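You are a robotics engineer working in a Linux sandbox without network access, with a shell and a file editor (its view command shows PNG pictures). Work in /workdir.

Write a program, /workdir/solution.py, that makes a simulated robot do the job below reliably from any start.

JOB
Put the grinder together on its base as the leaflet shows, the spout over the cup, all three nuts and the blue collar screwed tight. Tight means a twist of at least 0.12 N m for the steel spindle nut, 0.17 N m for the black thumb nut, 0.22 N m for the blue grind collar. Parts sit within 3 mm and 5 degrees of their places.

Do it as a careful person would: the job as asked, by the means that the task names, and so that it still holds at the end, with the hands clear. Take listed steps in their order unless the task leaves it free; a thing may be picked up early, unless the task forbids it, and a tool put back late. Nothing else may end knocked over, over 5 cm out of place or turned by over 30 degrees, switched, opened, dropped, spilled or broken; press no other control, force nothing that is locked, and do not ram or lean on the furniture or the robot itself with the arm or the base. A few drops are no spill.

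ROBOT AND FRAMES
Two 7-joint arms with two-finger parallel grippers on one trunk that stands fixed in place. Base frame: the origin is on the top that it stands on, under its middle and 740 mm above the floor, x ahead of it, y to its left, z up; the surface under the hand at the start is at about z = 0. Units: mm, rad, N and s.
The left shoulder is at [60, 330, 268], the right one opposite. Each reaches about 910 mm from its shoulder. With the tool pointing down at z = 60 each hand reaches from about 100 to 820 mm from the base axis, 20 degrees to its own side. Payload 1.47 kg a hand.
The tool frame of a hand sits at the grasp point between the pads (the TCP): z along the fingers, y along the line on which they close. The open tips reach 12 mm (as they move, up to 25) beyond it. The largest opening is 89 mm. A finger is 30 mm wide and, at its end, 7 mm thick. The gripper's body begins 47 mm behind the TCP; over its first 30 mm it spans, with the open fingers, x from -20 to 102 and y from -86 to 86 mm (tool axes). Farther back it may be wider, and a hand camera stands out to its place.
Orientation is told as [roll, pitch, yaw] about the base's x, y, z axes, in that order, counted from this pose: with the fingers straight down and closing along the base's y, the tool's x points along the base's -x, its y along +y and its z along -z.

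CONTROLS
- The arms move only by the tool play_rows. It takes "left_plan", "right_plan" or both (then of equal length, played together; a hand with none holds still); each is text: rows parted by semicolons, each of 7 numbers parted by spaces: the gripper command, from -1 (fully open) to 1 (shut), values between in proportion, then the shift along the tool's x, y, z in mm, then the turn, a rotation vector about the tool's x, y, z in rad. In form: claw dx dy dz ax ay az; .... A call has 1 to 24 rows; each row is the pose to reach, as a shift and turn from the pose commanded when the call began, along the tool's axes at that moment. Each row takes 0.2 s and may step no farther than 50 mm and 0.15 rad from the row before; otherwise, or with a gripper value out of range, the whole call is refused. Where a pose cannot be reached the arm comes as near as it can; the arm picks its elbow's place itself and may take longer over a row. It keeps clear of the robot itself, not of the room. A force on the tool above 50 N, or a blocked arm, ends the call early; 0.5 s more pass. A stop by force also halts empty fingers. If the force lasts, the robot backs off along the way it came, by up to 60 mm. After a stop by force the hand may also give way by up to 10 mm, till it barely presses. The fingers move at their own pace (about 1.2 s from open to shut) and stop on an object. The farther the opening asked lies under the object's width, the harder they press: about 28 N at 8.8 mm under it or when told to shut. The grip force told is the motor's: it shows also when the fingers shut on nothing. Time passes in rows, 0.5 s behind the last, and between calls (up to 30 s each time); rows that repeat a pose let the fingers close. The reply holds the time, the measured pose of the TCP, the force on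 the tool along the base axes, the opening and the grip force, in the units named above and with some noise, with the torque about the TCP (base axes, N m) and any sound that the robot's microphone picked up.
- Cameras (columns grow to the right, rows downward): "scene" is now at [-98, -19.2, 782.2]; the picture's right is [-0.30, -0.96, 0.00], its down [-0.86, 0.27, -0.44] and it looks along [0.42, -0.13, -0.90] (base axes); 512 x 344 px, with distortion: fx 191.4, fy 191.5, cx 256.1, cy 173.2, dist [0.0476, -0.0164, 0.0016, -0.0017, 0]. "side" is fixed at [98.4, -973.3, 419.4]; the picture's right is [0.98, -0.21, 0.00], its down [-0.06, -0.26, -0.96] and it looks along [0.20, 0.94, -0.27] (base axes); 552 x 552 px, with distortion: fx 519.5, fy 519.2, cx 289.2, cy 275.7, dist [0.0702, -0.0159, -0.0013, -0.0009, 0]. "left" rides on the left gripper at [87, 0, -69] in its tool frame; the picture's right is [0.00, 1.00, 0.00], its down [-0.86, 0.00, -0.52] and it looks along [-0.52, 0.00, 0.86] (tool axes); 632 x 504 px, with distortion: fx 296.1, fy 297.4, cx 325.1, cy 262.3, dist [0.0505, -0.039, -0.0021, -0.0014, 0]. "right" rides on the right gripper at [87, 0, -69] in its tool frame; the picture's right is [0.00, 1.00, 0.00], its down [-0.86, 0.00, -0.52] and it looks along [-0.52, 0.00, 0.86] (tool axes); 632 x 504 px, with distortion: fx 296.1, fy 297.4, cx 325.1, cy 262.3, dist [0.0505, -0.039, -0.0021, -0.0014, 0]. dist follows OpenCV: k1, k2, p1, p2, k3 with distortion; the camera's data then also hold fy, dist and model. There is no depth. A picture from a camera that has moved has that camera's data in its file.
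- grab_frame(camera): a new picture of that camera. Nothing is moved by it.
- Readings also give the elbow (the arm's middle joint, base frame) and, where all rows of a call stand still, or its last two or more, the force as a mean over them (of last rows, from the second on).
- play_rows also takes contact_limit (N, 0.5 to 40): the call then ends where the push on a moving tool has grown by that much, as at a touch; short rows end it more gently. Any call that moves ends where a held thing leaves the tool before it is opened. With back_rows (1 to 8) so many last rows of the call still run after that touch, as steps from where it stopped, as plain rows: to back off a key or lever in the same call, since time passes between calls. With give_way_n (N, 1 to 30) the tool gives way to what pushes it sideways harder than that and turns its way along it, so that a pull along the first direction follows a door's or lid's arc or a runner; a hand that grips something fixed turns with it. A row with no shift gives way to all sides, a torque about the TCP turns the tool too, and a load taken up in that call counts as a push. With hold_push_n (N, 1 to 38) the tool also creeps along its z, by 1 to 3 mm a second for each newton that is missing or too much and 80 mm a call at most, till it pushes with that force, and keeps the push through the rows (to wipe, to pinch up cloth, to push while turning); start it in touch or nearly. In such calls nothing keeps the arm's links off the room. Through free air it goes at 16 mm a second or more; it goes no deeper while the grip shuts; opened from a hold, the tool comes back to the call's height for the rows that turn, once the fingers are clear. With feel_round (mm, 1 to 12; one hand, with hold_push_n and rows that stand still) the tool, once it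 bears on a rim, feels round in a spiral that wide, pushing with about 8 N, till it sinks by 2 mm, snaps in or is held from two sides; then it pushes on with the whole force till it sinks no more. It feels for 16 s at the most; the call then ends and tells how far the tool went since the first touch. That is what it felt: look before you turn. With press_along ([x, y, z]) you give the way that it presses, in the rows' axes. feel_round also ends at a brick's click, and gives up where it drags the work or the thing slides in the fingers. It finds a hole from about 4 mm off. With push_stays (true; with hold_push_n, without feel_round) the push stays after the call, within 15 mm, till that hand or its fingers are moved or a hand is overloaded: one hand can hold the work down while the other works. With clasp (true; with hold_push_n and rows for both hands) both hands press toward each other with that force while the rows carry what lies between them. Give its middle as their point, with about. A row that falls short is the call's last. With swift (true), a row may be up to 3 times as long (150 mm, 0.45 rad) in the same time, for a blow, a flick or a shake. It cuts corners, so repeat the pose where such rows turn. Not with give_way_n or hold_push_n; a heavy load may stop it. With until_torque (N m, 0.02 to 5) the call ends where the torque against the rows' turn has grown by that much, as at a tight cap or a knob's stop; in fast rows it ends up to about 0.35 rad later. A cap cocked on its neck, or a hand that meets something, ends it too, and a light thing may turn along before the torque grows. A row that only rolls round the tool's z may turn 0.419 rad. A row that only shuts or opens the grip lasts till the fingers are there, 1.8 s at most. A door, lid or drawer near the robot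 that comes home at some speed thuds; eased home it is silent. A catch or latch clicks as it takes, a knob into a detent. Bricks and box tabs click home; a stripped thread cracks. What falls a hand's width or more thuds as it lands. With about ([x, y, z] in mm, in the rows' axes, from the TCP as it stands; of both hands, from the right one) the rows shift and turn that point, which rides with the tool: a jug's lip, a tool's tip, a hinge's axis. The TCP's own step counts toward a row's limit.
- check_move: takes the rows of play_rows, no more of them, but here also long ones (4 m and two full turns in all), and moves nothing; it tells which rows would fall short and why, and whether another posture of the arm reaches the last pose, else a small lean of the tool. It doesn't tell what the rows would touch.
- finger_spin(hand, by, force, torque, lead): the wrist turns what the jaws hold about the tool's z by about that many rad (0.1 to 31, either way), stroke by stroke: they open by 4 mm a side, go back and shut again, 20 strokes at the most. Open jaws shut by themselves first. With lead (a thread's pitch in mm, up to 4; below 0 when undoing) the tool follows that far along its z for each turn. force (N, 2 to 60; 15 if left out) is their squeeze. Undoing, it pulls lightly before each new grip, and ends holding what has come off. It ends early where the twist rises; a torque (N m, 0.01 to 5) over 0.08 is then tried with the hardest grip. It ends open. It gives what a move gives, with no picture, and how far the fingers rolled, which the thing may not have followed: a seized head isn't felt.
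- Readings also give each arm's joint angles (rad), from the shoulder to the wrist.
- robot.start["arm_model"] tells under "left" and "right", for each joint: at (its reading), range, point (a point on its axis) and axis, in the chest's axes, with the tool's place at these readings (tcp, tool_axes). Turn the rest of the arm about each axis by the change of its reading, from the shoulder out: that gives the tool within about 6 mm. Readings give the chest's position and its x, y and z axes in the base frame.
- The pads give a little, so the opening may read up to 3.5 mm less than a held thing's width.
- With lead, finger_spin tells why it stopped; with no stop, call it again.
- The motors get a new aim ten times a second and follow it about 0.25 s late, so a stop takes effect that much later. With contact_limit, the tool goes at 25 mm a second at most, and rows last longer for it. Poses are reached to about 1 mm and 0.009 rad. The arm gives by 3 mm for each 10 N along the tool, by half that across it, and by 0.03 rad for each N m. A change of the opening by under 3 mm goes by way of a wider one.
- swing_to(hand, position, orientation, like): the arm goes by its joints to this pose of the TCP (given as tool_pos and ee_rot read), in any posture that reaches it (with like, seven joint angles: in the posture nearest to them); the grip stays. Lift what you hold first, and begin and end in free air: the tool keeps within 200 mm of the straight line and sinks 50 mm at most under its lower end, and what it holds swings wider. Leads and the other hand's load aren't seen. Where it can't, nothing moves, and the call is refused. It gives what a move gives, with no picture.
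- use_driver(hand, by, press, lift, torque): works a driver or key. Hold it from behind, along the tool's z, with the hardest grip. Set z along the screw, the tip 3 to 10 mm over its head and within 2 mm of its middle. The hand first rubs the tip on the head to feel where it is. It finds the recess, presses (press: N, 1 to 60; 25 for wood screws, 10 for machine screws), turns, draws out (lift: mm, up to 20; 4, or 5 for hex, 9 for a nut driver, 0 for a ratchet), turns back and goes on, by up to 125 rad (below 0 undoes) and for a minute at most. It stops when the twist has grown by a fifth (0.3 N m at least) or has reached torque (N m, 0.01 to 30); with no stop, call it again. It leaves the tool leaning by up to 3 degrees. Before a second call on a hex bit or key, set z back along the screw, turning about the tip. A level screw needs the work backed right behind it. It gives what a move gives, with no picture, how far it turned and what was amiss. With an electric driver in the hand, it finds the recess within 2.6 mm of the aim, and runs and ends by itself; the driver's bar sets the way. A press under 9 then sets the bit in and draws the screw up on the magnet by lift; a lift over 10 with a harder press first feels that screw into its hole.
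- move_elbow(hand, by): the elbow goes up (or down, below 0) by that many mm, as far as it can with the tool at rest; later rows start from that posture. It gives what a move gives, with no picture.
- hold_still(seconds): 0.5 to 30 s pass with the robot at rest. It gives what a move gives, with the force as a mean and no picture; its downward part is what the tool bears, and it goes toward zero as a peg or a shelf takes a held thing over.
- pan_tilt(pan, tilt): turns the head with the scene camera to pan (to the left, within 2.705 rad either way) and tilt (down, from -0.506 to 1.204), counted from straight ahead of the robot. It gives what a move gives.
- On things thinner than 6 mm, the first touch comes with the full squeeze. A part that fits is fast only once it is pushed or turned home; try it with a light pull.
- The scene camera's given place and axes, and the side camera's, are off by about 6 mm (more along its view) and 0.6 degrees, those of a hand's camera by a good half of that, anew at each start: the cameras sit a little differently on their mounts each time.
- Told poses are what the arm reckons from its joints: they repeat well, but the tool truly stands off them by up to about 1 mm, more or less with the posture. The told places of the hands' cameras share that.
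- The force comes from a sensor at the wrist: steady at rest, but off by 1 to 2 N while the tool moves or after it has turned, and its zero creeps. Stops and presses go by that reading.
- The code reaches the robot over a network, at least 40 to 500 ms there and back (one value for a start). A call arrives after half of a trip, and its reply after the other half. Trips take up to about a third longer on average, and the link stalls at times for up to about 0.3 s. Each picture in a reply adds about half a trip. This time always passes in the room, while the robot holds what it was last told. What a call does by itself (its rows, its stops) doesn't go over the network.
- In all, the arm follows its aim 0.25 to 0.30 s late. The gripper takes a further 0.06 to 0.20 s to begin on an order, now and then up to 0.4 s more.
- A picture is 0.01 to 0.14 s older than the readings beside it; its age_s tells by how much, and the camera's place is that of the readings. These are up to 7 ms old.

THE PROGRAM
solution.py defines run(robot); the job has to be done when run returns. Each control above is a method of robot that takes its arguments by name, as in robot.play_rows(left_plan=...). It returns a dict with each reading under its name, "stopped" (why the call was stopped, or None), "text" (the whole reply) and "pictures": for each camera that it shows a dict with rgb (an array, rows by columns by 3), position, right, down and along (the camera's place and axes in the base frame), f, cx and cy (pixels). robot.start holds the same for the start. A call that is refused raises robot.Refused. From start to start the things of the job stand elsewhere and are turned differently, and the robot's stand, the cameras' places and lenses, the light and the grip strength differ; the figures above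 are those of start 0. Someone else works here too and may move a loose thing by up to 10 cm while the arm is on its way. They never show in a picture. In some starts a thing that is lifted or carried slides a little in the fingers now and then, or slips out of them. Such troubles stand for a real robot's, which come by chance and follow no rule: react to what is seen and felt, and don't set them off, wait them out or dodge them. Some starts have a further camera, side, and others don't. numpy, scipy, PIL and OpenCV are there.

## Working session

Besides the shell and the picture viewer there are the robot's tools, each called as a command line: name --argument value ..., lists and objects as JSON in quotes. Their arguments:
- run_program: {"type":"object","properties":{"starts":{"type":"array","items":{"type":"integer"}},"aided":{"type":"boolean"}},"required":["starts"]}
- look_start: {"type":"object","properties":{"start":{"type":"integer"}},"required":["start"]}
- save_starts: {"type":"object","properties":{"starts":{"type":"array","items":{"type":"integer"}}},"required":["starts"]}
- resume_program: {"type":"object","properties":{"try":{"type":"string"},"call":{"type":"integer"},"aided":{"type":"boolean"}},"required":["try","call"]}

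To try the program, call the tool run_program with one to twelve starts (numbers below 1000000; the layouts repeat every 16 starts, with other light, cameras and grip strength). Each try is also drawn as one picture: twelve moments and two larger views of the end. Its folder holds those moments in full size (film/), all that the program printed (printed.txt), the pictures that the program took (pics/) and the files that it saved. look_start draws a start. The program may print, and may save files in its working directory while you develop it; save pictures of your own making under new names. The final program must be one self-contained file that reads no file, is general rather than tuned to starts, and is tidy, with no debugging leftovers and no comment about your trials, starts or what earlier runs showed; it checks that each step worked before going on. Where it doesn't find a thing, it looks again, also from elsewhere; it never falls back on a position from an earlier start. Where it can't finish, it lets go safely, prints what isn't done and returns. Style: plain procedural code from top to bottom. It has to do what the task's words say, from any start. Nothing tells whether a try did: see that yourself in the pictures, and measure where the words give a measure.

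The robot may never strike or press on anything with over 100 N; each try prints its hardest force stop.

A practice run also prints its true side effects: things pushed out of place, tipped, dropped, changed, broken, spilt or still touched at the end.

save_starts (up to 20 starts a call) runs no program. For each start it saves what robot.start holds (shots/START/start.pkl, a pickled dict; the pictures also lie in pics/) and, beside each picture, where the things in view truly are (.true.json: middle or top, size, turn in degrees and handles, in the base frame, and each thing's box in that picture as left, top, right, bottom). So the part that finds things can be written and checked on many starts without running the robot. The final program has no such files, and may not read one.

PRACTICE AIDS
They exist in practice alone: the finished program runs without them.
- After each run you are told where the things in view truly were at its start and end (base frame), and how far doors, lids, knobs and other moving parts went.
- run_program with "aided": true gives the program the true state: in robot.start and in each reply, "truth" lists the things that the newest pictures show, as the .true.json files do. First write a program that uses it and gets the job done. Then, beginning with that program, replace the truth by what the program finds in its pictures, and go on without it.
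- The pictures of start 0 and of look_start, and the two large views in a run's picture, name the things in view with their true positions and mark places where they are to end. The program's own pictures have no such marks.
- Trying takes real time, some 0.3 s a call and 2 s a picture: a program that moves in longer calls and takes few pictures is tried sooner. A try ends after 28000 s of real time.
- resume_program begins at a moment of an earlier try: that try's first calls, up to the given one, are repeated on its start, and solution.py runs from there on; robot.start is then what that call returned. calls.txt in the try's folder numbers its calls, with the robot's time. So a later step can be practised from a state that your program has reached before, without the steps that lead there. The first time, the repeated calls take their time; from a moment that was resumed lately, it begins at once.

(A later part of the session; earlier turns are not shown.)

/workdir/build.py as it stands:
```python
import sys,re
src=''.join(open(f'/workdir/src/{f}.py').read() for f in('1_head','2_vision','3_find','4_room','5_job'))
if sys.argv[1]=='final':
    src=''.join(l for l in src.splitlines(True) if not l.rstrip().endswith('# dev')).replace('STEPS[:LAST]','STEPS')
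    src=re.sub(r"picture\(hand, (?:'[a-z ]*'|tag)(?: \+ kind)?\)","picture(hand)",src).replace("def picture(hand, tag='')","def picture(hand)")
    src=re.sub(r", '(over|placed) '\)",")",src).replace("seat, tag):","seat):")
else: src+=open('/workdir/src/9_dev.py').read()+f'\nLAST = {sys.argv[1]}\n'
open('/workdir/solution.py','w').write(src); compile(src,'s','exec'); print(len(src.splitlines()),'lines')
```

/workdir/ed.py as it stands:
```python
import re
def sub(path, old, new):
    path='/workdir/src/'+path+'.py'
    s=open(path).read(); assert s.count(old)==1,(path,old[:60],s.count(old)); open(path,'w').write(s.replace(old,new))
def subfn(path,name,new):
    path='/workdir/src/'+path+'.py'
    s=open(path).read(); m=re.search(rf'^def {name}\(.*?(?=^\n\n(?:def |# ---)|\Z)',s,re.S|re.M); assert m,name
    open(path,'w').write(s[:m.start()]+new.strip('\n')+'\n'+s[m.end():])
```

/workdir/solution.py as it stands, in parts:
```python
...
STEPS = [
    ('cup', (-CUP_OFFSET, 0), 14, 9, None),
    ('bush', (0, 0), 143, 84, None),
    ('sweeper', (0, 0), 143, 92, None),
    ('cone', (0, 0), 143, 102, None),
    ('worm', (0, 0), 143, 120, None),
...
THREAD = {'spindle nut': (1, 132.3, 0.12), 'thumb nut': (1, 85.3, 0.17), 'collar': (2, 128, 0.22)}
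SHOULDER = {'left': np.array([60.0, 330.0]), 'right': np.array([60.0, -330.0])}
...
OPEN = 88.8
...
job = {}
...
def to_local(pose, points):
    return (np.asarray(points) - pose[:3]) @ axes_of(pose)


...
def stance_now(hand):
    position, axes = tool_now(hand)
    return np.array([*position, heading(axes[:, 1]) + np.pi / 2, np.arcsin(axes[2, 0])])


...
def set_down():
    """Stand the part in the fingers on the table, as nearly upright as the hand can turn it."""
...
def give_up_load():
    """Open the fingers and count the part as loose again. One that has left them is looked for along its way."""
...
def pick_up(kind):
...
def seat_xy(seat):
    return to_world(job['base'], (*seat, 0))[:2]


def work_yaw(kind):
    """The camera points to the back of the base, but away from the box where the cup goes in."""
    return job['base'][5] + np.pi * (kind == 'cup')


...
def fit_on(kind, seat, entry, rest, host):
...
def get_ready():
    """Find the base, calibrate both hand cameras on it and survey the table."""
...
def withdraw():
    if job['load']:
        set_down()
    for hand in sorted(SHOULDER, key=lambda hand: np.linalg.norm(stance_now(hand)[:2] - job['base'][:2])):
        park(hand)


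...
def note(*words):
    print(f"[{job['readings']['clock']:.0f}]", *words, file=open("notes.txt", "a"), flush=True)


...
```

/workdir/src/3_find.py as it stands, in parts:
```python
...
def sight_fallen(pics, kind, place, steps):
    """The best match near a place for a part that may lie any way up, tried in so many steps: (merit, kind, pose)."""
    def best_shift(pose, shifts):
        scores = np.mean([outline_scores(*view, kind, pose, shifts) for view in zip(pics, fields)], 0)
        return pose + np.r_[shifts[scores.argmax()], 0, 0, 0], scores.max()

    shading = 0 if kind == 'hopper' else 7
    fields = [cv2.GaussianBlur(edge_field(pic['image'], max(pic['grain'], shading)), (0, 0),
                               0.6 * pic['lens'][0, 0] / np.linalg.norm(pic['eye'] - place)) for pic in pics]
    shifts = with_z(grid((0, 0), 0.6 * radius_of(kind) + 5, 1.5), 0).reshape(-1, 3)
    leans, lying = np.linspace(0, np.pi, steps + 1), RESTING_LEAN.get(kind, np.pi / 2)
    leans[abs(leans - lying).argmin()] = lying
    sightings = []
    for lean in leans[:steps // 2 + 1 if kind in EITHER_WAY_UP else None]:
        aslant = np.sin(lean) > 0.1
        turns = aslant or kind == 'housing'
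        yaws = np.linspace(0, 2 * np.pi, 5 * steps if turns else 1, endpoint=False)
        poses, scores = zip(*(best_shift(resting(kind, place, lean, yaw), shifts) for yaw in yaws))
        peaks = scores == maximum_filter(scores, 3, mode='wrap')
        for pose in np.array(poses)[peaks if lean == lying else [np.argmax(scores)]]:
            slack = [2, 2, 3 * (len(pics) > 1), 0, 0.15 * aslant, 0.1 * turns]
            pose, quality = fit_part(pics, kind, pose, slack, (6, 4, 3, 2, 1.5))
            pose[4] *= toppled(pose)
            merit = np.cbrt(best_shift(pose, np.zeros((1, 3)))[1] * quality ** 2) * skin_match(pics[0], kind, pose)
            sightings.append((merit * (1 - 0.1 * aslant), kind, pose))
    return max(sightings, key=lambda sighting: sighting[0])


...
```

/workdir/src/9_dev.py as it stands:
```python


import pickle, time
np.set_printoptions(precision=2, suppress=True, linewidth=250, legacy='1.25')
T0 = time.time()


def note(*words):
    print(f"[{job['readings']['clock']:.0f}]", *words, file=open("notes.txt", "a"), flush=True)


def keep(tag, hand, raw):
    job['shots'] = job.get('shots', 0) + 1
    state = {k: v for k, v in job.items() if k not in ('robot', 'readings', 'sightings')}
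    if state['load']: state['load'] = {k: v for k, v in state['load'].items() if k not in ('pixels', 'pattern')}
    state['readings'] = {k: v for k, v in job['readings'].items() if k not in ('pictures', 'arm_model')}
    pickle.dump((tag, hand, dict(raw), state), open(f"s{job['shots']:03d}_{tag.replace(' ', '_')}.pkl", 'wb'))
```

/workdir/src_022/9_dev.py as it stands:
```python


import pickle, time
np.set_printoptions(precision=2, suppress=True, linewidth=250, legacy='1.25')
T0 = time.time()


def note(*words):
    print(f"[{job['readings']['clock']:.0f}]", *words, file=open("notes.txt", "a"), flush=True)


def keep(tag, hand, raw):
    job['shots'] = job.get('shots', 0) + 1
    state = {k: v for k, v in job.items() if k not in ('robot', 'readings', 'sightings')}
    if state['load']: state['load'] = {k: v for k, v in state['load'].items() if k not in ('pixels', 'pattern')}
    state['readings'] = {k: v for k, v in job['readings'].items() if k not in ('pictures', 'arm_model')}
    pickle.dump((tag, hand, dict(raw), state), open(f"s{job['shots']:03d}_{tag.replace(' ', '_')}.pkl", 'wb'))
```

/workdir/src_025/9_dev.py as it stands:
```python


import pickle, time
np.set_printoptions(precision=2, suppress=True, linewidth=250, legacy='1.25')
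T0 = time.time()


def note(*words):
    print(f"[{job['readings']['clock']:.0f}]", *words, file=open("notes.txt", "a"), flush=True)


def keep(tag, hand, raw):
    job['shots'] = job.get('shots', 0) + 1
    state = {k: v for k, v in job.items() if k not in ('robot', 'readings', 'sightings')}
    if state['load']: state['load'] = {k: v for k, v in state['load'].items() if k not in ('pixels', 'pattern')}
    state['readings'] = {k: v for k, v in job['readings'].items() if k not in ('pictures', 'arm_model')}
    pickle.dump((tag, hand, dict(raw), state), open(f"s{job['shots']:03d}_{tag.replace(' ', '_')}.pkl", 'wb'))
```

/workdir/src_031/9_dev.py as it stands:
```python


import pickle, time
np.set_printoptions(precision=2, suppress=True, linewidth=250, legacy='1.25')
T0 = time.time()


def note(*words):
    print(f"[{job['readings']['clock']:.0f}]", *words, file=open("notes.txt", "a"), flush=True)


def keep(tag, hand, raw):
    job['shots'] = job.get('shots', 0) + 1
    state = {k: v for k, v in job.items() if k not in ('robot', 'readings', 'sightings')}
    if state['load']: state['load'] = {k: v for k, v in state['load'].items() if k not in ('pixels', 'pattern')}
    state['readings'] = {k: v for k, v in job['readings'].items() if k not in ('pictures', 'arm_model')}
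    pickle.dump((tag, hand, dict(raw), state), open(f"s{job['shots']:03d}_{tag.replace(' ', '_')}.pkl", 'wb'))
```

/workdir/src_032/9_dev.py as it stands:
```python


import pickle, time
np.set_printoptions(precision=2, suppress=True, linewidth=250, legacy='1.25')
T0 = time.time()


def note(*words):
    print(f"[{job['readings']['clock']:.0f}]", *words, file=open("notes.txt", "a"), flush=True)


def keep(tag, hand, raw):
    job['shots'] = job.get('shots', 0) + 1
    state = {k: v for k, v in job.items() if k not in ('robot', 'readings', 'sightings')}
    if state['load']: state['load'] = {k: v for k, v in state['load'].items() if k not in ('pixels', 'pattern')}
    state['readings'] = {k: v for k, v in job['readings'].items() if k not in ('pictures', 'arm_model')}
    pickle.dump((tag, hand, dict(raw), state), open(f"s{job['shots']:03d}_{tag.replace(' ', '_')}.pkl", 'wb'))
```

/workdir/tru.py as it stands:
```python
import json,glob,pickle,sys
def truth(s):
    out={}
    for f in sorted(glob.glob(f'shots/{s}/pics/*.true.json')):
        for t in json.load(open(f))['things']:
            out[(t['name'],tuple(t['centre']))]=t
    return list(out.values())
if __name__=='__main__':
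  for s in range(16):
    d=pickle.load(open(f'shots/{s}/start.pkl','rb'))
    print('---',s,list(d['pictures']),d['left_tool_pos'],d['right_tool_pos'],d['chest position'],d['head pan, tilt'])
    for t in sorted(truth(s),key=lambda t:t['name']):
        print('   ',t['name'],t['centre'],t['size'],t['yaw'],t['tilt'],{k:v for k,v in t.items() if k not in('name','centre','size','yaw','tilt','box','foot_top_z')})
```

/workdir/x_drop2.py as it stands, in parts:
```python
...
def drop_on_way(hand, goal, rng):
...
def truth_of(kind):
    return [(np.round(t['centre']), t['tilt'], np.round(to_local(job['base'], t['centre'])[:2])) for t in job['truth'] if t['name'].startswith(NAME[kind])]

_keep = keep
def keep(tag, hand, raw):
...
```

```bash
cd /workdir && python3 - <<'EOF'
from ed import *
sub('3_find',"[peaks if lean == lying else [np.argmax(scores)]]","[peaks if abs(lean - lying) < 0.45 else [np.argmax(scores)]]")
s=open('x_drop2.py').read()
s=s[:s.index('_keep = keep')]+'''
_screw = screw_home
def screw_home(hand, kind):
    if kind == 'collar': _screw(hand, kind)
THREAD['spindle nut'] = (1, 138.6, 0.12); THREAD['thumb nut'] = (1, 92.3, 0.17)

_keep = keep
def keep(tag, hand, raw):
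    _keep(tag, hand, raw)
    if tag == 'survey' and job.get('dropped'): note('   view', stance_now(hand), truth_of(job['dropped']))
    if job.get('dropped'):
        job['budget'] -= 1
        if job['budget'] < 0:
            job['dropped'] = None
            raise RuntimeError('over budget')

def run(robot):
    job.update(robot=robot, readings=robot.start, base=None, load=None, fitted=[], sightings=[], misses=[], fallen=set(),
               loose=[step[0] for step in STEPS], opening=dict.fromkeys(SHOULDER, OPEN), mount={hand: np.zeros(6) for hand in SHOULDER})
    job['failed_grips'] = []
    get_ready()
    rng = np.random.default_rng(int(job['base'][0] * 1000))
    building = True
    for kind, seat, entry, rest, host in STEPS:
        job['dropped'] = None
        try:
            if rng.random() < 0.6 and job['readings']['clock'] < 2300:
                note('PART', kind)
                hand = pick_up(kind)
                goal = np.array([*seat_xy((0, 0) if kind != 'cup' else (-57, 0)), 215, work_yaw(kind), 0])
                k, n, at, stopped = drop_on_way(hand, goal, rng)
                note('DROP', kind, 'row', k, 'of', n, 'at', at, to_local(job['base'], at)[:2], 'real' if stopped else '')
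                job['dropped'], job['budget'] = kind, 55
                t0 = job['readings']['clock']
                give_up_load()
                first = truth_of(kind)
                pick_up(kind)
                note('RECOVERED', kind, first, round(job['readings']['clock'] - t0))
                print('recovered', kind, [f[1] for f in first], round(job['readings']['clock'] - t0))
                job['dropped'] = None
                if not building: set_down()
            if building:
                fit_on(kind, seat, entry, rest, host)
        except (RuntimeError, robot.Refused) as e:
            note('FAILED', kind, e); print('FAILED', kind, e)
            building = False
            job['dropped'] = None
            if job['load']: set_down()
            job['fallen'].discard(kind)
    withdraw()
'''
open('x_drop3.py','w').write(s)
EOF
python3 build.py 15; cp solution.py sol_033_dev.py; timeout 300 python3 mock.py 0 1 2>&1 | tail -3; rm -f replies.txt notes.txt s0*.pkl s1*.pkl; cat x_drop3.py >> solution.py; python3 -c "compile(open('solution.py').read(),'s','exec')"
```

```text
1734 lines
the grinder is put together
1 clock 456 pics 117 cpu 9.1 base [(0.67, array([-8., -5.,  0.]))] stock [15]
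     [('sweeper', 155, 0.2, -0.3, 17), ('worm', 139, 0.0, -0.3, 36), ('spindle nut', 118, -0.8, -0.45, 18)]
```

run_program --starts '[64,65,66,67,68,69,70,71,73,75,76,77]' --aided true

```text
start 64: the program ran to its end; ended at 1647 s after 733 calls; force stops 0; side effects: none; picture: runs/033_start64/film.png
truly, at the start (base frame, mm): copper grounds cup middle [239.0, 116.0, 29.0], turned 176.0 degrees; brass bush middle [524.0, -392.0, 4.0], turned -79.0 degrees; white sweeper wheel middle [323.0, -269.0, 5.0], turned -26.0 degrees; cone burr middle [190.0, -183.0, 9.0], turned 165.0 degrees; green feed worm middle [316.0, -359.0, 6.0], turned -177.0 degrees; burr housing middle [413.0, 71.0, 28.0], turned 13.0 degrees; grey ring burr middle [302.0, 196.0, 19.0], turned 14.0 degrees; red throat seal middle [141.0, -52.0, 8.0], turned 122.0 degrees; clear bean hopper middle [226.0, -349.0, 34.0], turned 78.0 degrees; yellow finger guard middle [163.0, 180.0, 13.0], turned -107.0 degrees; black hopper lid middle [32.0, -178.0, 13.0], turned 30.0 degrees; steel spindle nut middle [383.0, -266.0, 7.0], turned 75.0 degrees; black thumb nut middle [271.0, 277.0, 8.0], turned -4.0 degrees; black thumb nut middle [126.0, -168.0, 8.0], turned 91.0 degrees; blue grind collar middle [471.0, -83.0, 16.0], turned 82.0 degrees; grinder base middle [315.0, -100.0, 72.0], turned -90.0 degrees
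truly, at the end (base frame, mm): copper grounds cup middle [267.0, -101.0, 38.0], turned 23.0 degrees; brass bush middle [350.0, -100.0, 88.0], turned 60.0 degrees; white sweeper wheel middle [452.0, -250.0, 5.0], turned 14.0 degrees; cone burr middle [239.0, 19.0, 9.0], turned -89.0 degrees; green feed worm middle [333.0, -313.0, 6.0], turned 171.0 degrees; burr housing middle [413.0, 72.0, 28.0], turned 12.0 degrees; grey ring burr middle [357.0, 169.0, 19.0], turned 41.0 degrees; red throat seal middle [141.0, -52.0, 8.0], turned 122.0 degrees; clear bean hopper middle [423.0, -341.0, 34.0], turned 4.0 degrees; yellow finger guard middle [148.0, 48.0, 13.0], turned -174.0 degrees; black hopper lid middle [32.0, -178.0, 13.0], turned 30.0 degrees; steel spindle nut middle [364.0, -431.0, 7.0], turned -37.0 degrees; black thumb nut middle [271.0, 277.0, 8.0], turned -4.0 degrees; black thumb nut middle [269.0, 78.0, 8.0], turned -168.0 degrees; blue grind collar middle [471.0, -83.0, 16.0], turned 82.0 degrees
FAILED bush over budget
recovered sweeper [29] 85
recovered cone [0] 142
recovered worm [0] 55
recovered spindle nut [180] 108
recovered thumb nut [0, 0] 129
recovered ring [0] 73
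recovered hopper [0] 85
recovered guard [0] 86

start 65: the program ran to its end; ended at 1588 s after 810 calls; force stops 1, the hardest at 50 N; side effects: none; picture: runs/033_start65/film.png
truly, at the start (base frame, mm): copper grounds cup middle [285.0, 77.0, 29.0], turned 59.0 degrees; brass bush middle [373.0, -267.0, 4.0], turned 113.0 degrees; white sweeper wheel middle [192.0, -248.0, 5.0], turned 43.0 degrees; cone burr middle [477.0, -137.0, 9.0], turned 49.0 degrees; green feed worm middle [197.0, -354.0, 6.0], turned -36.0 degrees; burr housing middle [445.0, 132.0, 28.0], turned -72.0 degrees; grey ring burr middle [284.0, -259.0, 19.0], turned -4.0 degrees; red throat seal middle [142.0, -27.0, 8.0], turned -51.0 degrees; clear bean hopper middle [450.0, -307.0, 34.0], turned -88.0 degrees; yellow finger guard middle [321.0, 185.0, 13.0], turned 95.0 degrees; black hopper lid middle [334.0, -465.0, 13.0], turned -43.0 degrees; steel spindle nut middle [110.0, -223.0, 7.0], turned -130.0 degrees; black thumb nut middle [395.0, 345.0, 8.0], turned 116.0 degrees; black thumb nut middle [315.0, 275.0, 8.0], turned -144.0 degrees; blue grind collar middle [150.0, -132.0, 16.0], turned -18.0 degrees; grinder base middle [315.0, -100.0, 72.0], turned -90.0 degrees
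truly, at the end (base frame, mm): copper grounds cup middle [266.0, -99.0, 38.0], turned 165.0 degrees; brass bush middle [350.0, -100.0, 88.0], turned -36.0 degrees; white sweeper wheel middle [350.0, -100.0, 97.0], turned -73.0 degrees; cone burr middle [350.0, -100.0, 111.0], turned 1.0 degrees; green feed worm middle [350.0, -100.0, 126.0], turned -46.0 degrees; burr housing middle [329.0, -99.0, 106.0], turned -90.0 degrees; grey ring burr middle [351.0, -99.0, 123.0], turned 26.0 degrees; red throat seal middle [351.0, -99.0, 160.0], turned -90.0 degrees; clear bean hopper middle [351.0, -99.0, 190.0], turned -85.0 degrees; yellow finger guard middle [352.0, -100.0, 203.0], turned 102.0 degrees; black hopper lid middle [351.0, -100.0, 230.0], turned -35.0 degrees; steel spindle nut middle [350.0, -100.0, 145.0], turned 170.0 degrees; black thumb nut middle [350.0, -166.0, 99.0], turned 113.0 degrees; black thumb nut middle [350.0, -34.0, 100.0], turned -109.0 degrees; blue grind collar middle [351.0, -99.0, 144.0], turned -54.0 degrees
recovered cup [0] 54
recovered sweeper [0] 41
recovered worm [0] 34
recovered spindle nut [180] 138
recovered housing [0] 74
recovered thumb nut [0, 0] 41
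recovered ring [82] 96
the collar bears a twist of 0.30 N m
FAILED lid over budget

start 66: the program ran to its end; ended at 1279 s after 694 calls; force stops 1, the hardest at 50 N; side effects: none; picture: runs/033_start66/film.png
truly, at the start (base frame, mm): copper grounds cup middle [470.0, 535.0, 29.0], turned 163.0 degrees; brass bush middle [114.0, 140.0, 4.0], turned 144.0 degrees; white sweeper wheel middle [21.0, 135.0, 5.0], turned 99.0 degrees; cone burr middle [332.0, -84.0, 9.0], turned 59.0 degrees; green feed worm middle [375.0, 29.0, 6.0], turned 157.0 degrees; burr housing middle [729.0, 158.0, 28.0], turned -41.0 degrees; grey ring burr middle [359.0, 455.0, 19.0], turned 80.0 degrees; red throat seal middle [289.0, 345.0, 8.0], turned 114.0 degrees; clear bean hopper middle [175.0, -95.0, 34.0], turned -163.0 degrees; yellow finger guard middle [567.0, 502.0, 13.0], turned -87.0 degrees; black hopper lid middle [143.0, 204.0, 13.0], turned 128.0 degrees; steel spindle nut middle [289.0, -21.0, 7.0], turned -3.0 degrees; black thumb nut middle [546.0, 375.0, 8.0], turned 130.0 degrees; black thumb nut middle [473.0, 386.0, 8.0], turned -122.0 degrees; blue grind collar middle [499.0, 92.0, 16.0], turned -58.0 degrees; leaflet middle [546.0, -95.0, 133.0], turned -131.0 degrees
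truly, at the end (base frame, mm): copper grounds cup middle [329.0, 235.0, 38.0], turned -34.0 degrees; brass bush middle [388.0, 177.0, 88.0], turned 109.0 degrees; white sweeper wheel middle [389.0, 177.0, 97.0], turned 143.0 degrees; cone burr middle [389.0, 176.0, 111.0], turned 7.0 degrees; green feed worm middle [388.0, 177.0, 126.0], turned 115.0 degrees; burr housing middle [374.0, 191.0, 106.0], turned -136.0 degrees; grey ring burr middle [388.0, 176.0, 123.0], turned 46.0 degrees; red throat seal middle [389.0, 177.0, 160.0], turned 89.0 degrees; clear bean hopper middle [389.0, 176.0, 190.0], turned 146.0 degrees; yellow finger guard middle [389.0, 176.0, 202.0], turned -118.0 degrees; black hopper lid middle [389.0, 176.0, 229.0], turned 119.0 degrees; steel spindle nut middle [389.0, 177.0, 145.0], turned -12.0 degrees; black thumb nut middle [342.0, 130.0, 99.0], turned 86.0 degrees; black thumb nut middle [436.0, 224.0, 99.0], turned -151.0 degrees; blue grind collar middle [388.0, 176.0, 144.0], turned -121.0 degrees; leaflet middle [546.0, -95.0, 133.0], turned -131.0 degrees
recovered cup [0] 42
recovered bush [180] 47
recovered worm [180] 36
recovered collar [0] 48
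the collar bears a twist of 0.54 N m
recovered seal [0] 46
FAILED lid over budget

start 67: the program ran to its end; ended at 1997 s after 1045 calls; force stops 1, the hardest at 50 N; side effects: grinder guard on the floor; picture: runs/033_start67/film.png
truly, at the start (base frame, mm): copper grounds cup middle [148.0, 594.0, 29.0], turned -58.0 degrees; brass bush middle [71.0, 226.0, 4.0], turned -111.0 degrees; white sweeper wheel middle [259.0, -243.0, 5.0], turned 29.0 degrees; cone burr middle [418.0, 334.0, 9.0], turned -68.0 degrees; green feed worm middle [290.0, -129.0, 6.0], turned 171.0 degrees; burr housing middle [450.0, 455.0, 28.0], turned -94.0 degrees; grey ring burr middle [134.0, 166.0, 19.0], turned 167.0 degrees; red throat seal middle [184.0, 315.0, 8.0], turned -78.0 degrees; clear bean hopper middle [97.0, 58.0, 34.0], turned 29.0 degrees; yellow finger guard middle [251.0, 418.0, 13.0], turned -80.0 degrees; black hopper lid middle [209.0, 15.0, 13.0], turned 118.0 degrees; steel spindle nut middle [333.0, 63.0, 7.0], turned -119.0 degrees; black thumb nut middle [169.0, 99.0, 8.0], turned -74.0 degrees; black thumb nut middle [296.0, 355.0, 8.0], turned -51.0 degrees; blue grind collar middle [101.0, -36.0, 16.0], turned -173.0 degrees; leaflet middle [599.0, 84.0, 133.0], turned -77.0 degrees
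truly, at the end (base frame, mm): copper grounds cup middle [267.0, 200.0, 38.0], turned 12.0 degrees; brass bush middle [350.0, 199.0, 88.0], turned -103.0 degrees; white sweeper wheel middle [350.0, 200.0, 97.0], turned 111.0 degrees; cone burr middle [350.0, 200.0, 111.0], turned 0.0 degrees; green feed worm middle [350.0, 200.0, 126.0], turned 160.0 degrees; burr housing middle [329.0, 200.0, 106.0], turned -91.0 degrees; grey ring burr middle [349.0, 200.0, 123.0], turned -56.0 degrees; red throat seal middle [350.0, 200.0, 160.0], turned -79.0 degrees; clear bean hopper middle [350.0, 200.0, 190.0], turned 11.0 degrees; yellow finger guard middle [289.0, 1128.0, -728.0], turned -22.0 degrees; black hopper lid middle [209.0, 15.0, 13.0], turned 118.0 degrees; steel spindle nut middle [350.0, 200.0, 145.0], turned -46.0 degrees; black thumb nut middle [350.0, 134.0, 99.0], turned 0.0 degrees; black thumb nut middle [350.0, 266.0, 99.0], turned -36.0 degrees; blue grind collar middle [350.0, 199.0, 144.0], turned 58.0 degrees; grinder base middle [315.0, 200.0, 72.0], turned -90.0 degrees
recovered cup [0] 82
recovered bush [0] 47
recovered sweeper [0] 47
recovered cone [0] 39
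recovered worm [0] 37
recovered thumb nut [0, 0] 44
recovered thumb nut [90, 0] 77
recovered ring [0] 54
the collar bears a twist of 0.53 N m
recovered seal [0] 42
FAILED guard the guard was not found

start 68: the program ran to its end; ended at 1869 s after 837 calls; force stops 0; side effects: none; picture: runs/033_start68/film.png
truly, at the start (base frame, mm): copper grounds cup middle [112.0, -20.0, 29.0], turned -94.0 degrees; brass bush middle [127.0, -200.0, 4.0], turned -108.0 degrees; white sweeper wheel middle [366.0, -487.0, 5.0], turned 32.0 degrees; cone burr middle [192.0, -304.0, 9.0], turned 60.0 degrees; green feed worm middle [652.0, -193.0, 6.0], turned -132.0 degrees; burr housing middle [305.0, 51.0, 28.0], turned -38.0 degrees; grey ring burr middle [410.0, -43.0, 19.0], turned -91.0 degrees; red throat seal middle [74.0, 116.0, 8.0], turned 155.0 degrees; clear bean hopper middle [498.0, -115.0, 34.0], turned 43.0 degrees; yellow finger guard middle [209.0, -115.0, 13.0], turned -65.0 degrees; black hopper lid middle [461.0, -428.0, 13.0], turned 177.0 degrees; steel spindle nut middle [412.0, -322.0, 7.0], turned 21.0 degrees; black thumb nut middle [142.0, 49.0, 8.0], turned 53.0 degrees; black thumb nut middle [183.0, -192.0, 8.0], turned 106.0 degrees; blue grind collar middle [268.0, -379.0, 16.0], turned 165.0 degrees; grinder base middle [364.0, -201.0, 72.0], turned -45.0 degrees
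truly, at the end (base frame, mm): copper grounds cup middle [328.0, -237.0, 38.0], turned 45.0 degrees; brass bush middle [389.0, -177.0, 88.0], turned -21.0 degrees; white sweeper wheel middle [389.0, -176.0, 97.0], turned 70.0 degrees; cone burr middle [389.0, -176.0, 111.0], turned 154.0 degrees; green feed worm middle [389.0, -176.0, 126.0], turned -77.0 degrees; burr housing middle [388.0, 116.0, 30.0], turned 29.0 degrees; grey ring burr middle [410.0, -43.0, 19.0], turned -91.0 degrees; red throat seal middle [74.0, 116.0, 8.0], turned 155.0 degrees; clear bean hopper middle [498.0, -115.0, 34.0], turned 43.0 degrees; yellow finger guard middle [209.0, -115.0, 13.0], turned -65.0 degrees; black hopper lid middle [461.0, -428.0, 13.0], turned 177.0 degrees; steel spindle nut middle [389.0, -177.0, 145.0], turned -31.0 degrees; black thumb nut middle [142.0, 49.0, 8.0], turned 53.0 degrees; black thumb nut middle [332.0, 21.0, 8.0], turned -123.0 degrees; blue grind collar middle [332.0, -361.0, 16.0], turned -135.0 degrees; grinder base middle [364.0, -201.0, 72.0], turned -45.0 degrees
recovered cup [90] 119
recovered bush [0] 38
recovered cone [0] 51
recovered spindle nut [180] 87
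FAILED housing over budget
recovered thumb nut [0, 0] 45
recovered thumb nut [0, 180] 208
recovered collar [180] 254

start 69: the program ran to its end; ended at 1602 s after 789 calls; force stops 0; side effects: none; picture: runs/033_start69/film.png
truly, at the start (base frame, mm): copper grounds cup middle [464.0, 36.0, 29.0], turned 105.0 degrees; brass bush middle [341.0, -429.0, 4.0], turned -45.0 degrees; white sweeper wheel middle [177.0, -308.0, 5.0], turned 169.0 degrees; cone burr middle [300.0, -373.0, 9.0], turned -68.0 degrees; green feed worm middle [120.0, -135.0, 6.0], turned 172.0 degrees; burr housing middle [503.0, 217.0, 28.0], turned 142.0 degrees; grey ring burr middle [146.0, -44.0, 19.0], turned 155.0 degrees; red throat seal middle [246.0, 57.0, 8.0], turned -180.0 degrees; clear bean hopper middle [481.0, -74.0, 34.0], turned -60.0 degrees; yellow finger guard middle [115.0, 179.0, 13.0], turned -43.0 degrees; black hopper lid middle [397.0, -531.0, 13.0], turned 57.0 degrees; steel spindle nut middle [465.0, -267.0, 7.0], turned 108.0 degrees; black thumb nut middle [230.0, 336.0, 8.0], turned -145.0 degrees; black thumb nut middle [259.0, 277.0, 8.0], turned 6.0 degrees; blue grind collar middle [392.0, -291.0, 16.0], turned -95.0 degrees; grinder base middle [315.0, -100.0, 72.0], turned -90.0 degrees
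truly, at the end (base frame, mm): copper grounds cup middle [266.0, -101.0, 38.0], turned -62.0 degrees; brass bush middle [350.0, -100.0, 88.0], turned -37.0 degrees; white sweeper wheel middle [350.0, -101.0, 97.0], turned 146.0 degrees; cone burr middle [350.0, -100.0, 111.0], turned -103.0 degrees; green feed worm middle [350.0, -100.0, 126.0], turned -80.0 degrees; burr housing middle [417.0, 129.0, 28.0], turned -169.0 degrees; grey ring burr middle [146.0, -44.0, 19.0], turned 155.0 degrees; red throat seal middle [240.0, 109.0, 8.0], turned 29.0 degrees; clear bean hopper middle [481.0, -74.0, 34.0], turned -60.0 degrees; yellow finger guard middle [150.0, 49.0, 13.0], turned -33.0 degrees; black hopper lid middle [420.0, -370.0, 13.0], turned 48.0 degrees; steel spindle nut middle [411.0, -161.0, 7.0], turned 128.0 degrees; black thumb nut middle [230.0, 336.0, 8.0], turned -145.0 degrees; black thumb nut middle [420.0, 19.0, 8.0], turned 26.0 degrees; blue grind collar middle [390.0, -280.0, 16.0], turned -105.0 degrees
recovered cone [46] 132
recovered worm [0] 48
FAILED spindle nut over budget
recovered housing [0] 56
recovered thumb nut [0, 0] 60
recovered collar [0] 57
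recovered seal [180] 136
recovered guard [0] 81
recovered lid [0] 80

start 70: the program ran to its end; ended at 1789 s after 869 calls; force stops 0; side effects: none; picture: runs/033_start70/film.png
truly, at the start (base frame, mm): copper grounds cup middle [177.0, -45.0, 29.0], turned -162.0 degrees; brass bush middle [218.0, -325.0, 4.0], turned 172.0 degrees; white sweeper wheel middle [206.0, -408.0, 5.0], turned 67.0 degrees; cone burr middle [331.0, -323.0, 9.0], turned 143.0 degrees; green feed worm middle [157.0, -292.0, 6.0], turned 124.0 degrees; burr housing middle [439.0, 168.0, 28.0], turned 116.0 degrees; grey ring burr middle [183.0, 284.0, 19.0], turned -97.0 degrees; red throat seal middle [169.0, 156.0, 8.0], turned -131.0 degrees; clear bean hopper middle [309.0, -420.0, 34.0], turned -140.0 degrees; yellow finger guard middle [286.0, 147.0, 13.0], turned 113.0 degrees; black hopper lid middle [474.0, -127.0, 13.0], turned 113.0 degrees; steel spindle nut middle [538.0, -424.0, 7.0], turned 80.0 degrees; black thumb nut middle [206.0, 28.0, 8.0], turned 152.0 degrees; black thumb nut middle [473.0, 18.0, 8.0], turned 75.0 degrees; blue grind collar middle [464.0, -277.0, 16.0], turned 164.0 degrees; grinder base middle [315.0, -100.0, 72.0], turned -90.0 degrees
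truly, at the end (base frame, mm): copper grounds cup middle [267.0, -99.0, 38.0], turned 16.0 degrees; brass bush middle [350.0, -100.0, 88.0], turned 167.0 degrees; white sweeper wheel middle [350.0, -100.0, 97.0], turned 96.0 degrees; cone burr middle [350.0, -100.0, 111.0], turned 113.0 degrees; green feed worm middle [350.0, -100.0, 126.0], turned 44.0 degrees; burr housing middle [371.0, -100.0, 106.0], turned 89.0 degrees; grey ring burr middle [350.0, -101.0, 123.0], turned 63.0 degrees; red throat seal middle [350.0, -100.0, 160.0], turned -74.0 degrees; clear bean hopper middle [350.0, -100.0, 190.0], turned -132.0 degrees; yellow finger guard middle [350.0, -100.0, 202.0], turned 110.0 degrees; black hopper lid middle [350.0, -99.0, 229.0], turned 73.0 degrees; steel spindle nut middle [350.0, -100.0, 145.0], turned 136.0 degrees; black thumb nut middle [350.0, -166.0, 99.0], turned 165.0 degrees; black thumb nut middle [350.0, -34.0, 99.0], turned 159.0 degrees; blue grind collar middle [350.0, -100.0, 144.0], turned -65.0 degrees
recovered cup [0] 52
recovered sweeper [0] 44
recovered cone [0] 41
recovered housing [0] 75
recovered thumb nut [0, 0] 143
recovered thumb nut [0, 0] 55
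recovered ring [82] 113
recovered collar [180] 168
the collar bears a twist of 0.51 N m
recovered guard [0] 116
recovered lid [0] 42

start 71: the program ran to its end; ended at 2655 s after 1101 calls; force stops 0; side effects: none; picture: runs/033_start71/film.png
truly, at the start (base frame, mm): copper grounds cup middle [241.0, -303.0, 29.0], turned -82.0 degrees; brass bush middle [229.0, 19.0, 4.0], turned -6.0 degrees; white sweeper wheel middle [533.0, -450.0, 5.0], turned 124.0 degrees; cone burr middle [360.0, -269.0, 9.0], turned 178.0 degrees; green feed worm middle [297.0, 60.0, 6.0], turned -69.0 degrees; burr housing middle [450.0, 105.0, 28.0], turned 84.0 degrees; grey ring burr middle [235.0, 146.0, 19.0], turned 179.0 degrees; red throat seal middle [467.0, -79.0, 8.0], turned 157.0 degrees; clear bean hopper middle [337.0, -400.0, 34.0], turned 3.0 degrees; yellow finger guard middle [337.0, 172.0, 13.0], turned -34.0 degrees; black hopper lid middle [160.0, -435.0, 13.0], turned 169.0 degrees; steel spindle nut middle [534.0, -267.0, 7.0], turned -169.0 degrees; black thumb nut middle [208.0, 237.0, 8.0], turned -111.0 degrees; black thumb nut middle [127.0, -94.0, 8.0], turned -168.0 degrees; blue grind collar middle [436.0, -263.0, 16.0], turned -5.0 degrees; grinder base middle [315.0, -100.0, 72.0], turned -90.0 degrees
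truly, at the end (base frame, mm): copper grounds cup middle [266.0, -101.0, 38.0], turned 56.0 degrees; brass bush middle [350.0, -100.0, 88.0], turned -12.0 degrees; white sweeper wheel middle [350.0, -100.0, 97.0], turned -64.0 degrees; cone burr middle [350.0, -100.0, 111.0], turned -116.0 degrees; green feed worm middle [350.0, -100.0, 126.0], turned -164.0 degrees; burr housing middle [329.0, -100.0, 106.0], turned -90.0 degrees; grey ring burr middle [284.0, 102.0, 27.0], turned 114.0 degrees; red throat seal middle [467.0, -79.0, 8.0], turned 157.0 degrees; clear bean hopper middle [279.0, -205.0, 28.0], turned -111.0 degrees; yellow finger guard middle [337.0, 172.0, 13.0], turned -34.0 degrees; black hopper lid middle [160.0, -435.0, 13.0], turned 169.0 degrees; steel spindle nut middle [350.0, -100.0, 145.0], turned 174.0 degrees; black thumb nut middle [371.0, -57.0, 90.0], turned -91.0 degrees; black thumb nut middle [350.0, -34.0, 99.0], turned 148.0 degrees; blue grind collar middle [423.0, -311.0, 16.0], turned -58.0 degrees
recovered sweeper [23] 110
recovered cone [0] 51
recovered worm [180] 64
recovered spindle nut [180] 146
recovered thumb nut [0, 0] 53
FAILED thumb nut over budget
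recovered ring [82] 170
recovered collar [180] 175
FAILED hopper over budget

start 73: the program ran to its end; ended at 2368 s after 991 calls; force stops 0; side effects: none; picture: runs/033_start73/film.png
truly, at the start (base frame, mm): copper grounds cup middle [221.0, 344.0, 29.0], turned 93.0 degrees; brass bush middle [280.0, -28.0, 4.0], turned -148.0 degrees; white sweeper wheel middle [378.0, -70.0, 5.0], turned 29.0 degrees; cone burr middle [170.0, -173.0, 9.0], turned -11.0 degrees; green feed worm middle [448.0, -137.0, 6.0], turned 84.0 degrees; burr housing middle [418.0, 390.0, 28.0], turned -94.0 degrees; grey ring burr middle [481.0, 174.0, 19.0], turned 50.0 degrees; red throat seal middle [209.0, 505.0, 8.0], turned -88.0 degrees; clear bean hopper middle [272.0, -114.0, 34.0], turned 116.0 degrees; yellow finger guard middle [380.0, 540.0, 13.0], turned 40.0 degrees; black hopper lid middle [453.0, -211.0, 13.0], turned 3.0 degrees; steel spindle nut middle [248.0, 27.0, 7.0], turned -21.0 degrees; black thumb nut middle [304.0, 359.0, 8.0], turned -53.0 degrees; black thumb nut middle [267.0, 283.0, 8.0], turned -92.0 degrees; blue grind collar middle [485.0, 49.0, 16.0], turned 92.0 degrees; grinder base middle [315.0, 150.0, 72.0], turned -90.0 degrees
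truly, at the end (base frame, mm): copper grounds cup middle [266.0, 149.0, 38.0], turned -149.0 degrees; brass bush middle [350.0, 150.0, 88.0], turned -108.0 degrees; white sweeper wheel middle [350.0, 150.0, 97.0], turned 72.0 degrees; cone burr middle [351.0, 150.0, 111.0], turned 67.0 degrees; green feed worm middle [350.0, 149.0, 126.0], turned 50.0 degrees; burr housing middle [460.0, 345.0, 30.0], turned -23.0 degrees; grey ring burr middle [391.0, 332.0, 19.0], turned 91.0 degrees; red throat seal middle [209.0, 505.0, 8.0], turned -88.0 degrees; clear bean hopper middle [212.0, 53.0, 29.0], turned 76.0 degrees; yellow finger guard middle [380.0, 540.0, 13.0], turned 40.0 degrees; black hopper lid middle [453.0, -211.0, 13.0], turned 3.0 degrees; steel spindle nut middle [350.0, 150.0, 145.0], turned 28.0 degrees; black thumb nut middle [304.0, 359.0, 8.0], turned -53.0 degrees; black thumb nut middle [267.0, 283.0, 8.0], turned -92.0 degrees; blue grind collar middle [485.0, 49.0, 16.0], turned 92.0 degrees
recovered cup [90] 109
recovered bush [0] 53
recovered cone [119] 330
recovered worm [0] 49
recovered spindle nut [0] 57
FAILED housing over budget
recovered ring [0] 42
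FAILED hopper over budget

start 75: the program ran to its end; ended at 1783 s after 857 calls; force stops 1, the hardest at 50 N; side effects: none; picture: runs/033_start75/film.png
truly, at the start (base frame, mm): copper grounds cup middle [426.0, 198.0, 29.0], turned 69.0 degrees; brass bush middle [192.0, -190.0, 4.0], turned -101.0 degrees; white sweeper wheel middle [254.0, -455.0, 5.0], turned 10.0 degrees; cone burr middle [130.0, -132.0, 9.0], turned 147.0 degrees; green feed worm middle [308.0, -391.0, 6.0], turned -65.0 degrees; burr housing middle [419.0, -11.0, 28.0], turned -93.0 degrees; grey ring burr middle [489.0, -228.0, 19.0], turned -171.0 degrees; red throat seal middle [287.0, 115.0, 8.0], turned 102.0 degrees; clear bean hopper middle [166.0, -470.0, 34.0], turned -180.0 degrees; yellow finger guard middle [169.0, 12.0, 13.0], turned -119.0 degrees; black hopper lid middle [339.0, -569.0, 13.0], turned -128.0 degrees; steel spindle nut middle [247.0, -372.0, 7.0], turned -123.0 degrees; black thumb nut middle [157.0, 117.0, 8.0], turned -66.0 degrees; black thumb nut middle [526.0, -38.0, 8.0], turned -61.0 degrees; blue grind collar middle [475.0, -324.0, 16.0], turned -99.0 degrees; grinder base middle [315.0, -200.0, 72.0], turned -90.0 degrees
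truly, at the end (base frame, mm): copper grounds cup middle [266.0, -200.0, 38.0], turned -102.0 degrees; brass bush middle [350.0, -200.0, 88.0], turned -46.0 degrees; white sweeper wheel middle [350.0, -200.0, 97.0], turned 13.0 degrees; cone burr middle [350.0, -200.0, 111.0], turned 49.0 degrees; green feed worm middle [349.0, -200.0, 126.0], turned -64.0 degrees; burr housing middle [329.0, -200.0, 106.0], turned -91.0 degrees; grey ring burr middle [350.0, -200.0, 123.0], turned -179.0 degrees; red throat seal middle [350.0, -200.0, 160.0], turned 66.0 degrees; clear bean hopper middle [351.0, -199.0, 190.0], turned 35.0 degrees; yellow finger guard middle [351.0, -199.0, 202.0], turned -45.0 degrees; black hopper lid middle [351.0, -199.0, 229.0], turned -29.0 degrees; steel spindle nut middle [350.0, -200.0, 145.0], turned -96.0 degrees; black thumb nut middle [350.0, -266.0, 99.0], turned -75.0 degrees; black thumb nut middle [350.0, -134.0, 99.0], turned 119.0 degrees; blue grind collar middle [350.0, -200.0, 144.0], turned -114.0 degrees; grinder base middle [315.0, -200.0, 72.0], turned -90.0 degrees
recovered bush [0] 43
recovered sweeper [0] 42
recovered cone [0] 45
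recovered spindle nut [180] 100
recovered housing [0] 232
recovered thumb nut [0, 0] 60
recovered ring [0] 42
the collar bears a twist of 0.30 N m
recovered seal [0] 45
recovered hopper [90] 319
recovered lid [0] 52

start 76: the program ran to its end; ended at 1900 s after 947 calls; force stops 0; side effects: none; picture: runs/033_start76/film.png
truly, at the start (base frame, mm): copper grounds cup middle [257.0, 210.0, 29.0], turned -171.0 degrees; brass bush middle [406.0, -75.0, 4.0], turned 134.0 degrees; white sweeper wheel middle [130.0, 35.0, 5.0], turned -173.0 degrees; cone burr middle [449.0, -15.0, 9.0], turned -178.0 degrees; green feed worm middle [224.0, -194.0, 6.0], turned -159.0 degrees; burr housing middle [383.0, 210.0, 28.0], turned 72.0 degrees; grey ring burr middle [402.0, -191.0, 19.0], turned -36.0 degrees; red throat seal middle [251.0, 331.0, 8.0], turned 118.0 degrees; clear bean hopper middle [337.0, -330.0, 34.0], turned 38.0 degrees; yellow finger guard middle [25.0, 221.0, 13.0], turned -102.0 degrees; black hopper lid middle [184.0, -449.0, 13.0], turned 51.0 degrees; steel spindle nut middle [185.0, -324.0, 7.0], turned -64.0 degrees; black thumb nut middle [408.0, 54.0, 8.0], turned 11.0 degrees; black thumb nut middle [273.0, 135.0, 8.0], turned -78.0 degrees; blue grind collar middle [296.0, -223.0, 16.0], turned 93.0 degrees; leaflet middle [607.0, -46.0, 133.0], turned -87.0 degrees
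truly, at the end (base frame, mm): copper grounds cup middle [216.0, -51.0, 38.0], turned 30.0 degrees; brass bush middle [300.0, -49.0, 88.0], turned -122.0 degrees; white sweeper wheel middle [300.0, -49.0, 97.0], turned -165.0 degrees; cone burr middle [300.0, -49.0, 111.0], turned 118.0 degrees; green feed worm middle [300.0, -50.0, 126.0], turned -164.0 degrees; burr housing middle [279.0, -50.0, 106.0], turned -90.0 degrees; grey ring burr middle [277.0, 130.0, 19.0], turned -6.0 degrees; red throat seal middle [398.0, 72.0, 8.0], turned -176.0 degrees; clear bean hopper middle [400.0, -200.0, 34.0], turned 116.0 degrees; yellow finger guard middle [307.0, 221.0, 13.0], turned -18.0 degrees; black hopper lid middle [184.0, -449.0, 13.0], turned 51.0 degrees; steel spindle nut middle [300.0, -49.0, 145.0], turned -40.0 degrees; black thumb nut middle [299.0, 17.0, 99.0], turned 8.0 degrees; black thumb nut middle [301.0, -41.0, 159.0], turned -58.0 degrees; blue grind collar middle [296.0, -223.0, 16.0], turned 93.0 degrees
recovered bush [180] 37
recovered cone [0] 71
recovered spindle nut [0] 41
recovered housing [0] 70
recovered thumb nut [0, 0] 62
FAILED thumb nut over budget
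recovered ring [82] 294
recovered seal [0] 50
recovered hopper [69] 125
recovered guard [0] 50

start 77: the program ran to its end; ended at 1677 s after 906 calls; force stops 0; side effects: none; picture: runs/033_start77/film.png
truly, at the start (base frame, mm): copper grounds cup middle [171.0, -14.0, 29.0], turned -135.0 degrees; brass bush middle [245.0, 18.0, 4.0], turned 140.0 degrees; white sweeper wheel middle [475.0, -134.0, 5.0], turned -7.0 degrees; cone burr middle [309.0, -452.0, 9.0], turned 145.0 degrees; green feed worm middle [464.0, -293.0, 6.0], turned 40.0 degrees; burr housing middle [565.0, 124.0, 28.0], turned -58.0 degrees; grey ring burr middle [71.0, 176.0, 19.0], turned -48.0 degrees; red throat seal middle [116.0, -104.0, 8.0], turned 150.0 degrees; clear bean hopper middle [145.0, -437.0, 34.0], turned 2.0 degrees; yellow finger guard middle [280.0, 289.0, 13.0], turned 18.0 degrees; black hopper lid middle [384.0, -260.0, 13.0], turned -131.0 degrees; steel spindle nut middle [489.0, -392.0, 7.0], turned 150.0 degrees; black thumb nut middle [235.0, 190.0, 8.0], turned -117.0 degrees; black thumb nut middle [376.0, 93.0, 8.0], turned 161.0 degrees; blue grind collar middle [451.0, -500.0, 16.0], turned -99.0 degrees; grinder base middle [315.0, -100.0, 72.0], turned -90.0 degrees
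truly, at the end (base frame, mm): copper grounds cup middle [266.0, -101.0, 38.0], turned 113.0 degrees; brass bush middle [351.0, -100.0, 88.0], turned 132.0 degrees; white sweeper wheel middle [350.0, -100.0, 97.0], turned -44.0 degrees; cone burr middle [351.0, -100.0, 111.0], turned 169.0 degrees; green feed worm middle [350.0, -100.0, 126.0], turned 166.0 degrees; burr housing middle [328.0, -99.0, 106.0], turned -90.0 degrees; grey ring burr middle [350.0, -99.0, 123.0], turned 174.0 degrees; red throat seal middle [350.0, -99.0, 160.0], turned 109.0 degrees; clear bean hopper middle [351.0, -99.0, 190.0], turned -9.0 degrees; yellow finger guard middle [352.0, -99.0, 202.0], turned 34.0 degrees; black hopper lid middle [351.0, -99.0, 229.0], turned -128.0 degrees; steel spindle nut middle [350.0, -100.0, 145.0], turned -125.0 degrees; black thumb nut middle [350.0, -166.0, 99.0], turned -142.0 degrees; black thumb nut middle [350.0, -34.0, 100.0], turned -168.0 degrees; blue grind collar middle [349.0, -99.0, 144.0], turned -106.0 degrees
recovered cup [0] 40
recovered bush [0] 48
recovered cone [0] 39
recovered worm [180] 35
recovered spindle nut [0] 120
recovered thumb nut [0, 90] 77
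recovered thumb nut [90, 0] 94
recovered ring [82] 212
recovered collar [0] 44
the collar bears a twist of 0.27 N m
recovered hopper [69] 121
recovered guard [0] 35
```

```bash
cd /workdir && python3 build.py 15 && for s in 65 66 67 75; do echo == $s; grep -n -B3 -A1 'stop.*\(over\|above\) \|50 N' runs/033_start$s/notes.txt | cut -c1-210 | head -8; done; for s in 64 65 66 67 68 69 71 73 76; do echo == $s; awk '/DROP/{d=$0} /FAILED/{print d; print $0}' runs/033_start$s/notes.txt | cut -c1-160; done
```

```text
1734 lines
== 65
366-[1254]   grip lid right r 306 roll 0.2 tilt 0.0 room 186
367-[1260]   low [-0.16 -0.3  38.4 ] dz 0.4 shift [ 0.28 -0.16  0.  ] 0.52
368-[1262]   shut 18.0 [-0.28 -0.   38.5 ] shift [0.29 0.15 0.  ] 0.0 0.41
369:[1267]   stop play_rows stopped in row 20 (right hand): the force on the tool passed its limit at 50 N (the readings are from after the stop); the commanded pose is now the m
370-[1267] DROP lid row 17 of 19 at [350.15 -99.52 217.5 ] [-0.24 -0.05] real
== 66
305-[962]   grip lid left r 267 roll 0.2 tilt 0.0 room 42
306-[969]   low [ 0.33  0.35 37.9 ] dz -0.1 shift [ 0.04 -0.16 -0.  ] 0.53
307-[971]   shut 18.0 [ 0.26  0.   38.  ] shift [0.01 0.15 0.  ] 0.0 0.4
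308:[974]   stop play_rows stopped in row 15 (left hand): the force on the tool passed its limit at 50 N (the readings are from after the stop); the commanded pose is now the me
309-[974] DROP lid row 13 of 14 at [389.1  176.95 187.16] [ 0.28 -0.02] real
== 67
483-[1825]   grip guard left r 262 roll -0.2 tilt 0.0 room 96
484-[1831]   low [ 0.12  0.18 42.2 ] dz 0.2 shift [ 0.45  0.02 -0.  ] 0.54
485-[1833]   shut 13.9 [ 0.12  0.   42.4 ] shift [ 0.32 -0.32 -0.  ] 0.0 0.49
486:[1837]   stop play_rows stopped in row 15 (left hand): the force on the tool passed its limit at 50 N (the readings are from after the stop); the commanded pose is now the me
487-[1837] DROP guard row 10 of 15 at [357.08 268.44 242.74] [ 7.78 67.32] real
== 75
447-[1702]   grip lid right r 368 roll 0.4 tilt 0.0 room 222
448-[1709]   low [-0.21 -0.36 38.4 ] dz 0.4 shift [-0.75  0.39 -0.  ] 0.57
449-[1711]   shut 18.0 [-0.21 -0.   38.3 ] shift [-0.55 -0.07 -0.  ] 0.0 0.44
450:[1716]   stop play_rows stopped in row 19 (right hand): the force on the tool passed its limit at 50 N (the readings are from after the stop); the commanded pose is now the m
451-[1716] DROP lid row 14 of 19 at [ 376.58 -254.54  248.2 ] [ 27.41 -54.42] real
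== 64
[152] DROP bush row 15 of 16 at [ 350.58 -100.95  192.  ] [-0.24 -0.01] 
[454] FAILED bush over budget
== 65
[1267] DROP lid row 17 of 19 at [350.15 -99.52 217.5 ] [-0.24 -0.05] real
[1584] FAILED lid over budget
== 66
[974] DROP lid row 13 of 14 at [389.1  176.95 187.16] [ 0.28 -0.02] real
[1271] FAILED lid over budget
== 67
[1837] DROP guard row 10 of 15 at [357.08 268.44 242.74] [ 7.78 67.32] real
[1994] FAILED guard the guard was not found
== 68
[649] DROP housing row 7 of 12 at [373.25 -98.54 174.89] [44.41 66.15] 
[1232] FAILED housing over budget
== 69
[499] DROP spindle nut row 5 of 10 at [ 407.24 -160.54  128.14] [ 57.67 -60.28] 
[894] FAILED spindle nut over budget
== 71
[1058] DROP thumb nut row 15 of 17 at [361.42 -68.31 170.9 ] [12.17 31.36] 
[1536] FAILED thumb nut over budget
[1965] DROP hopper row 9 of 15 at [ 378.11 -197.7   163.01] [ 28.9  -98.03] 
[2646] FAILED hopper over budget
== 73
[1055] DROP housing row 7 of 12 at [390.9  213.62 174.8 ] [41.4  63.89] 
[1681] FAILED housing over budget
[1778] DROP hopper row 7 of 14 at [328.45  25.63 139.27] [ -21.96 -123.81] 
[2361] FAILED hopper over budget
== 76
[736] DROP thumb nut row 9 of 10 at [300.07 -49.01 187.45] [0.   0.03] 
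[1199] FAILED thumb nut over budget
```

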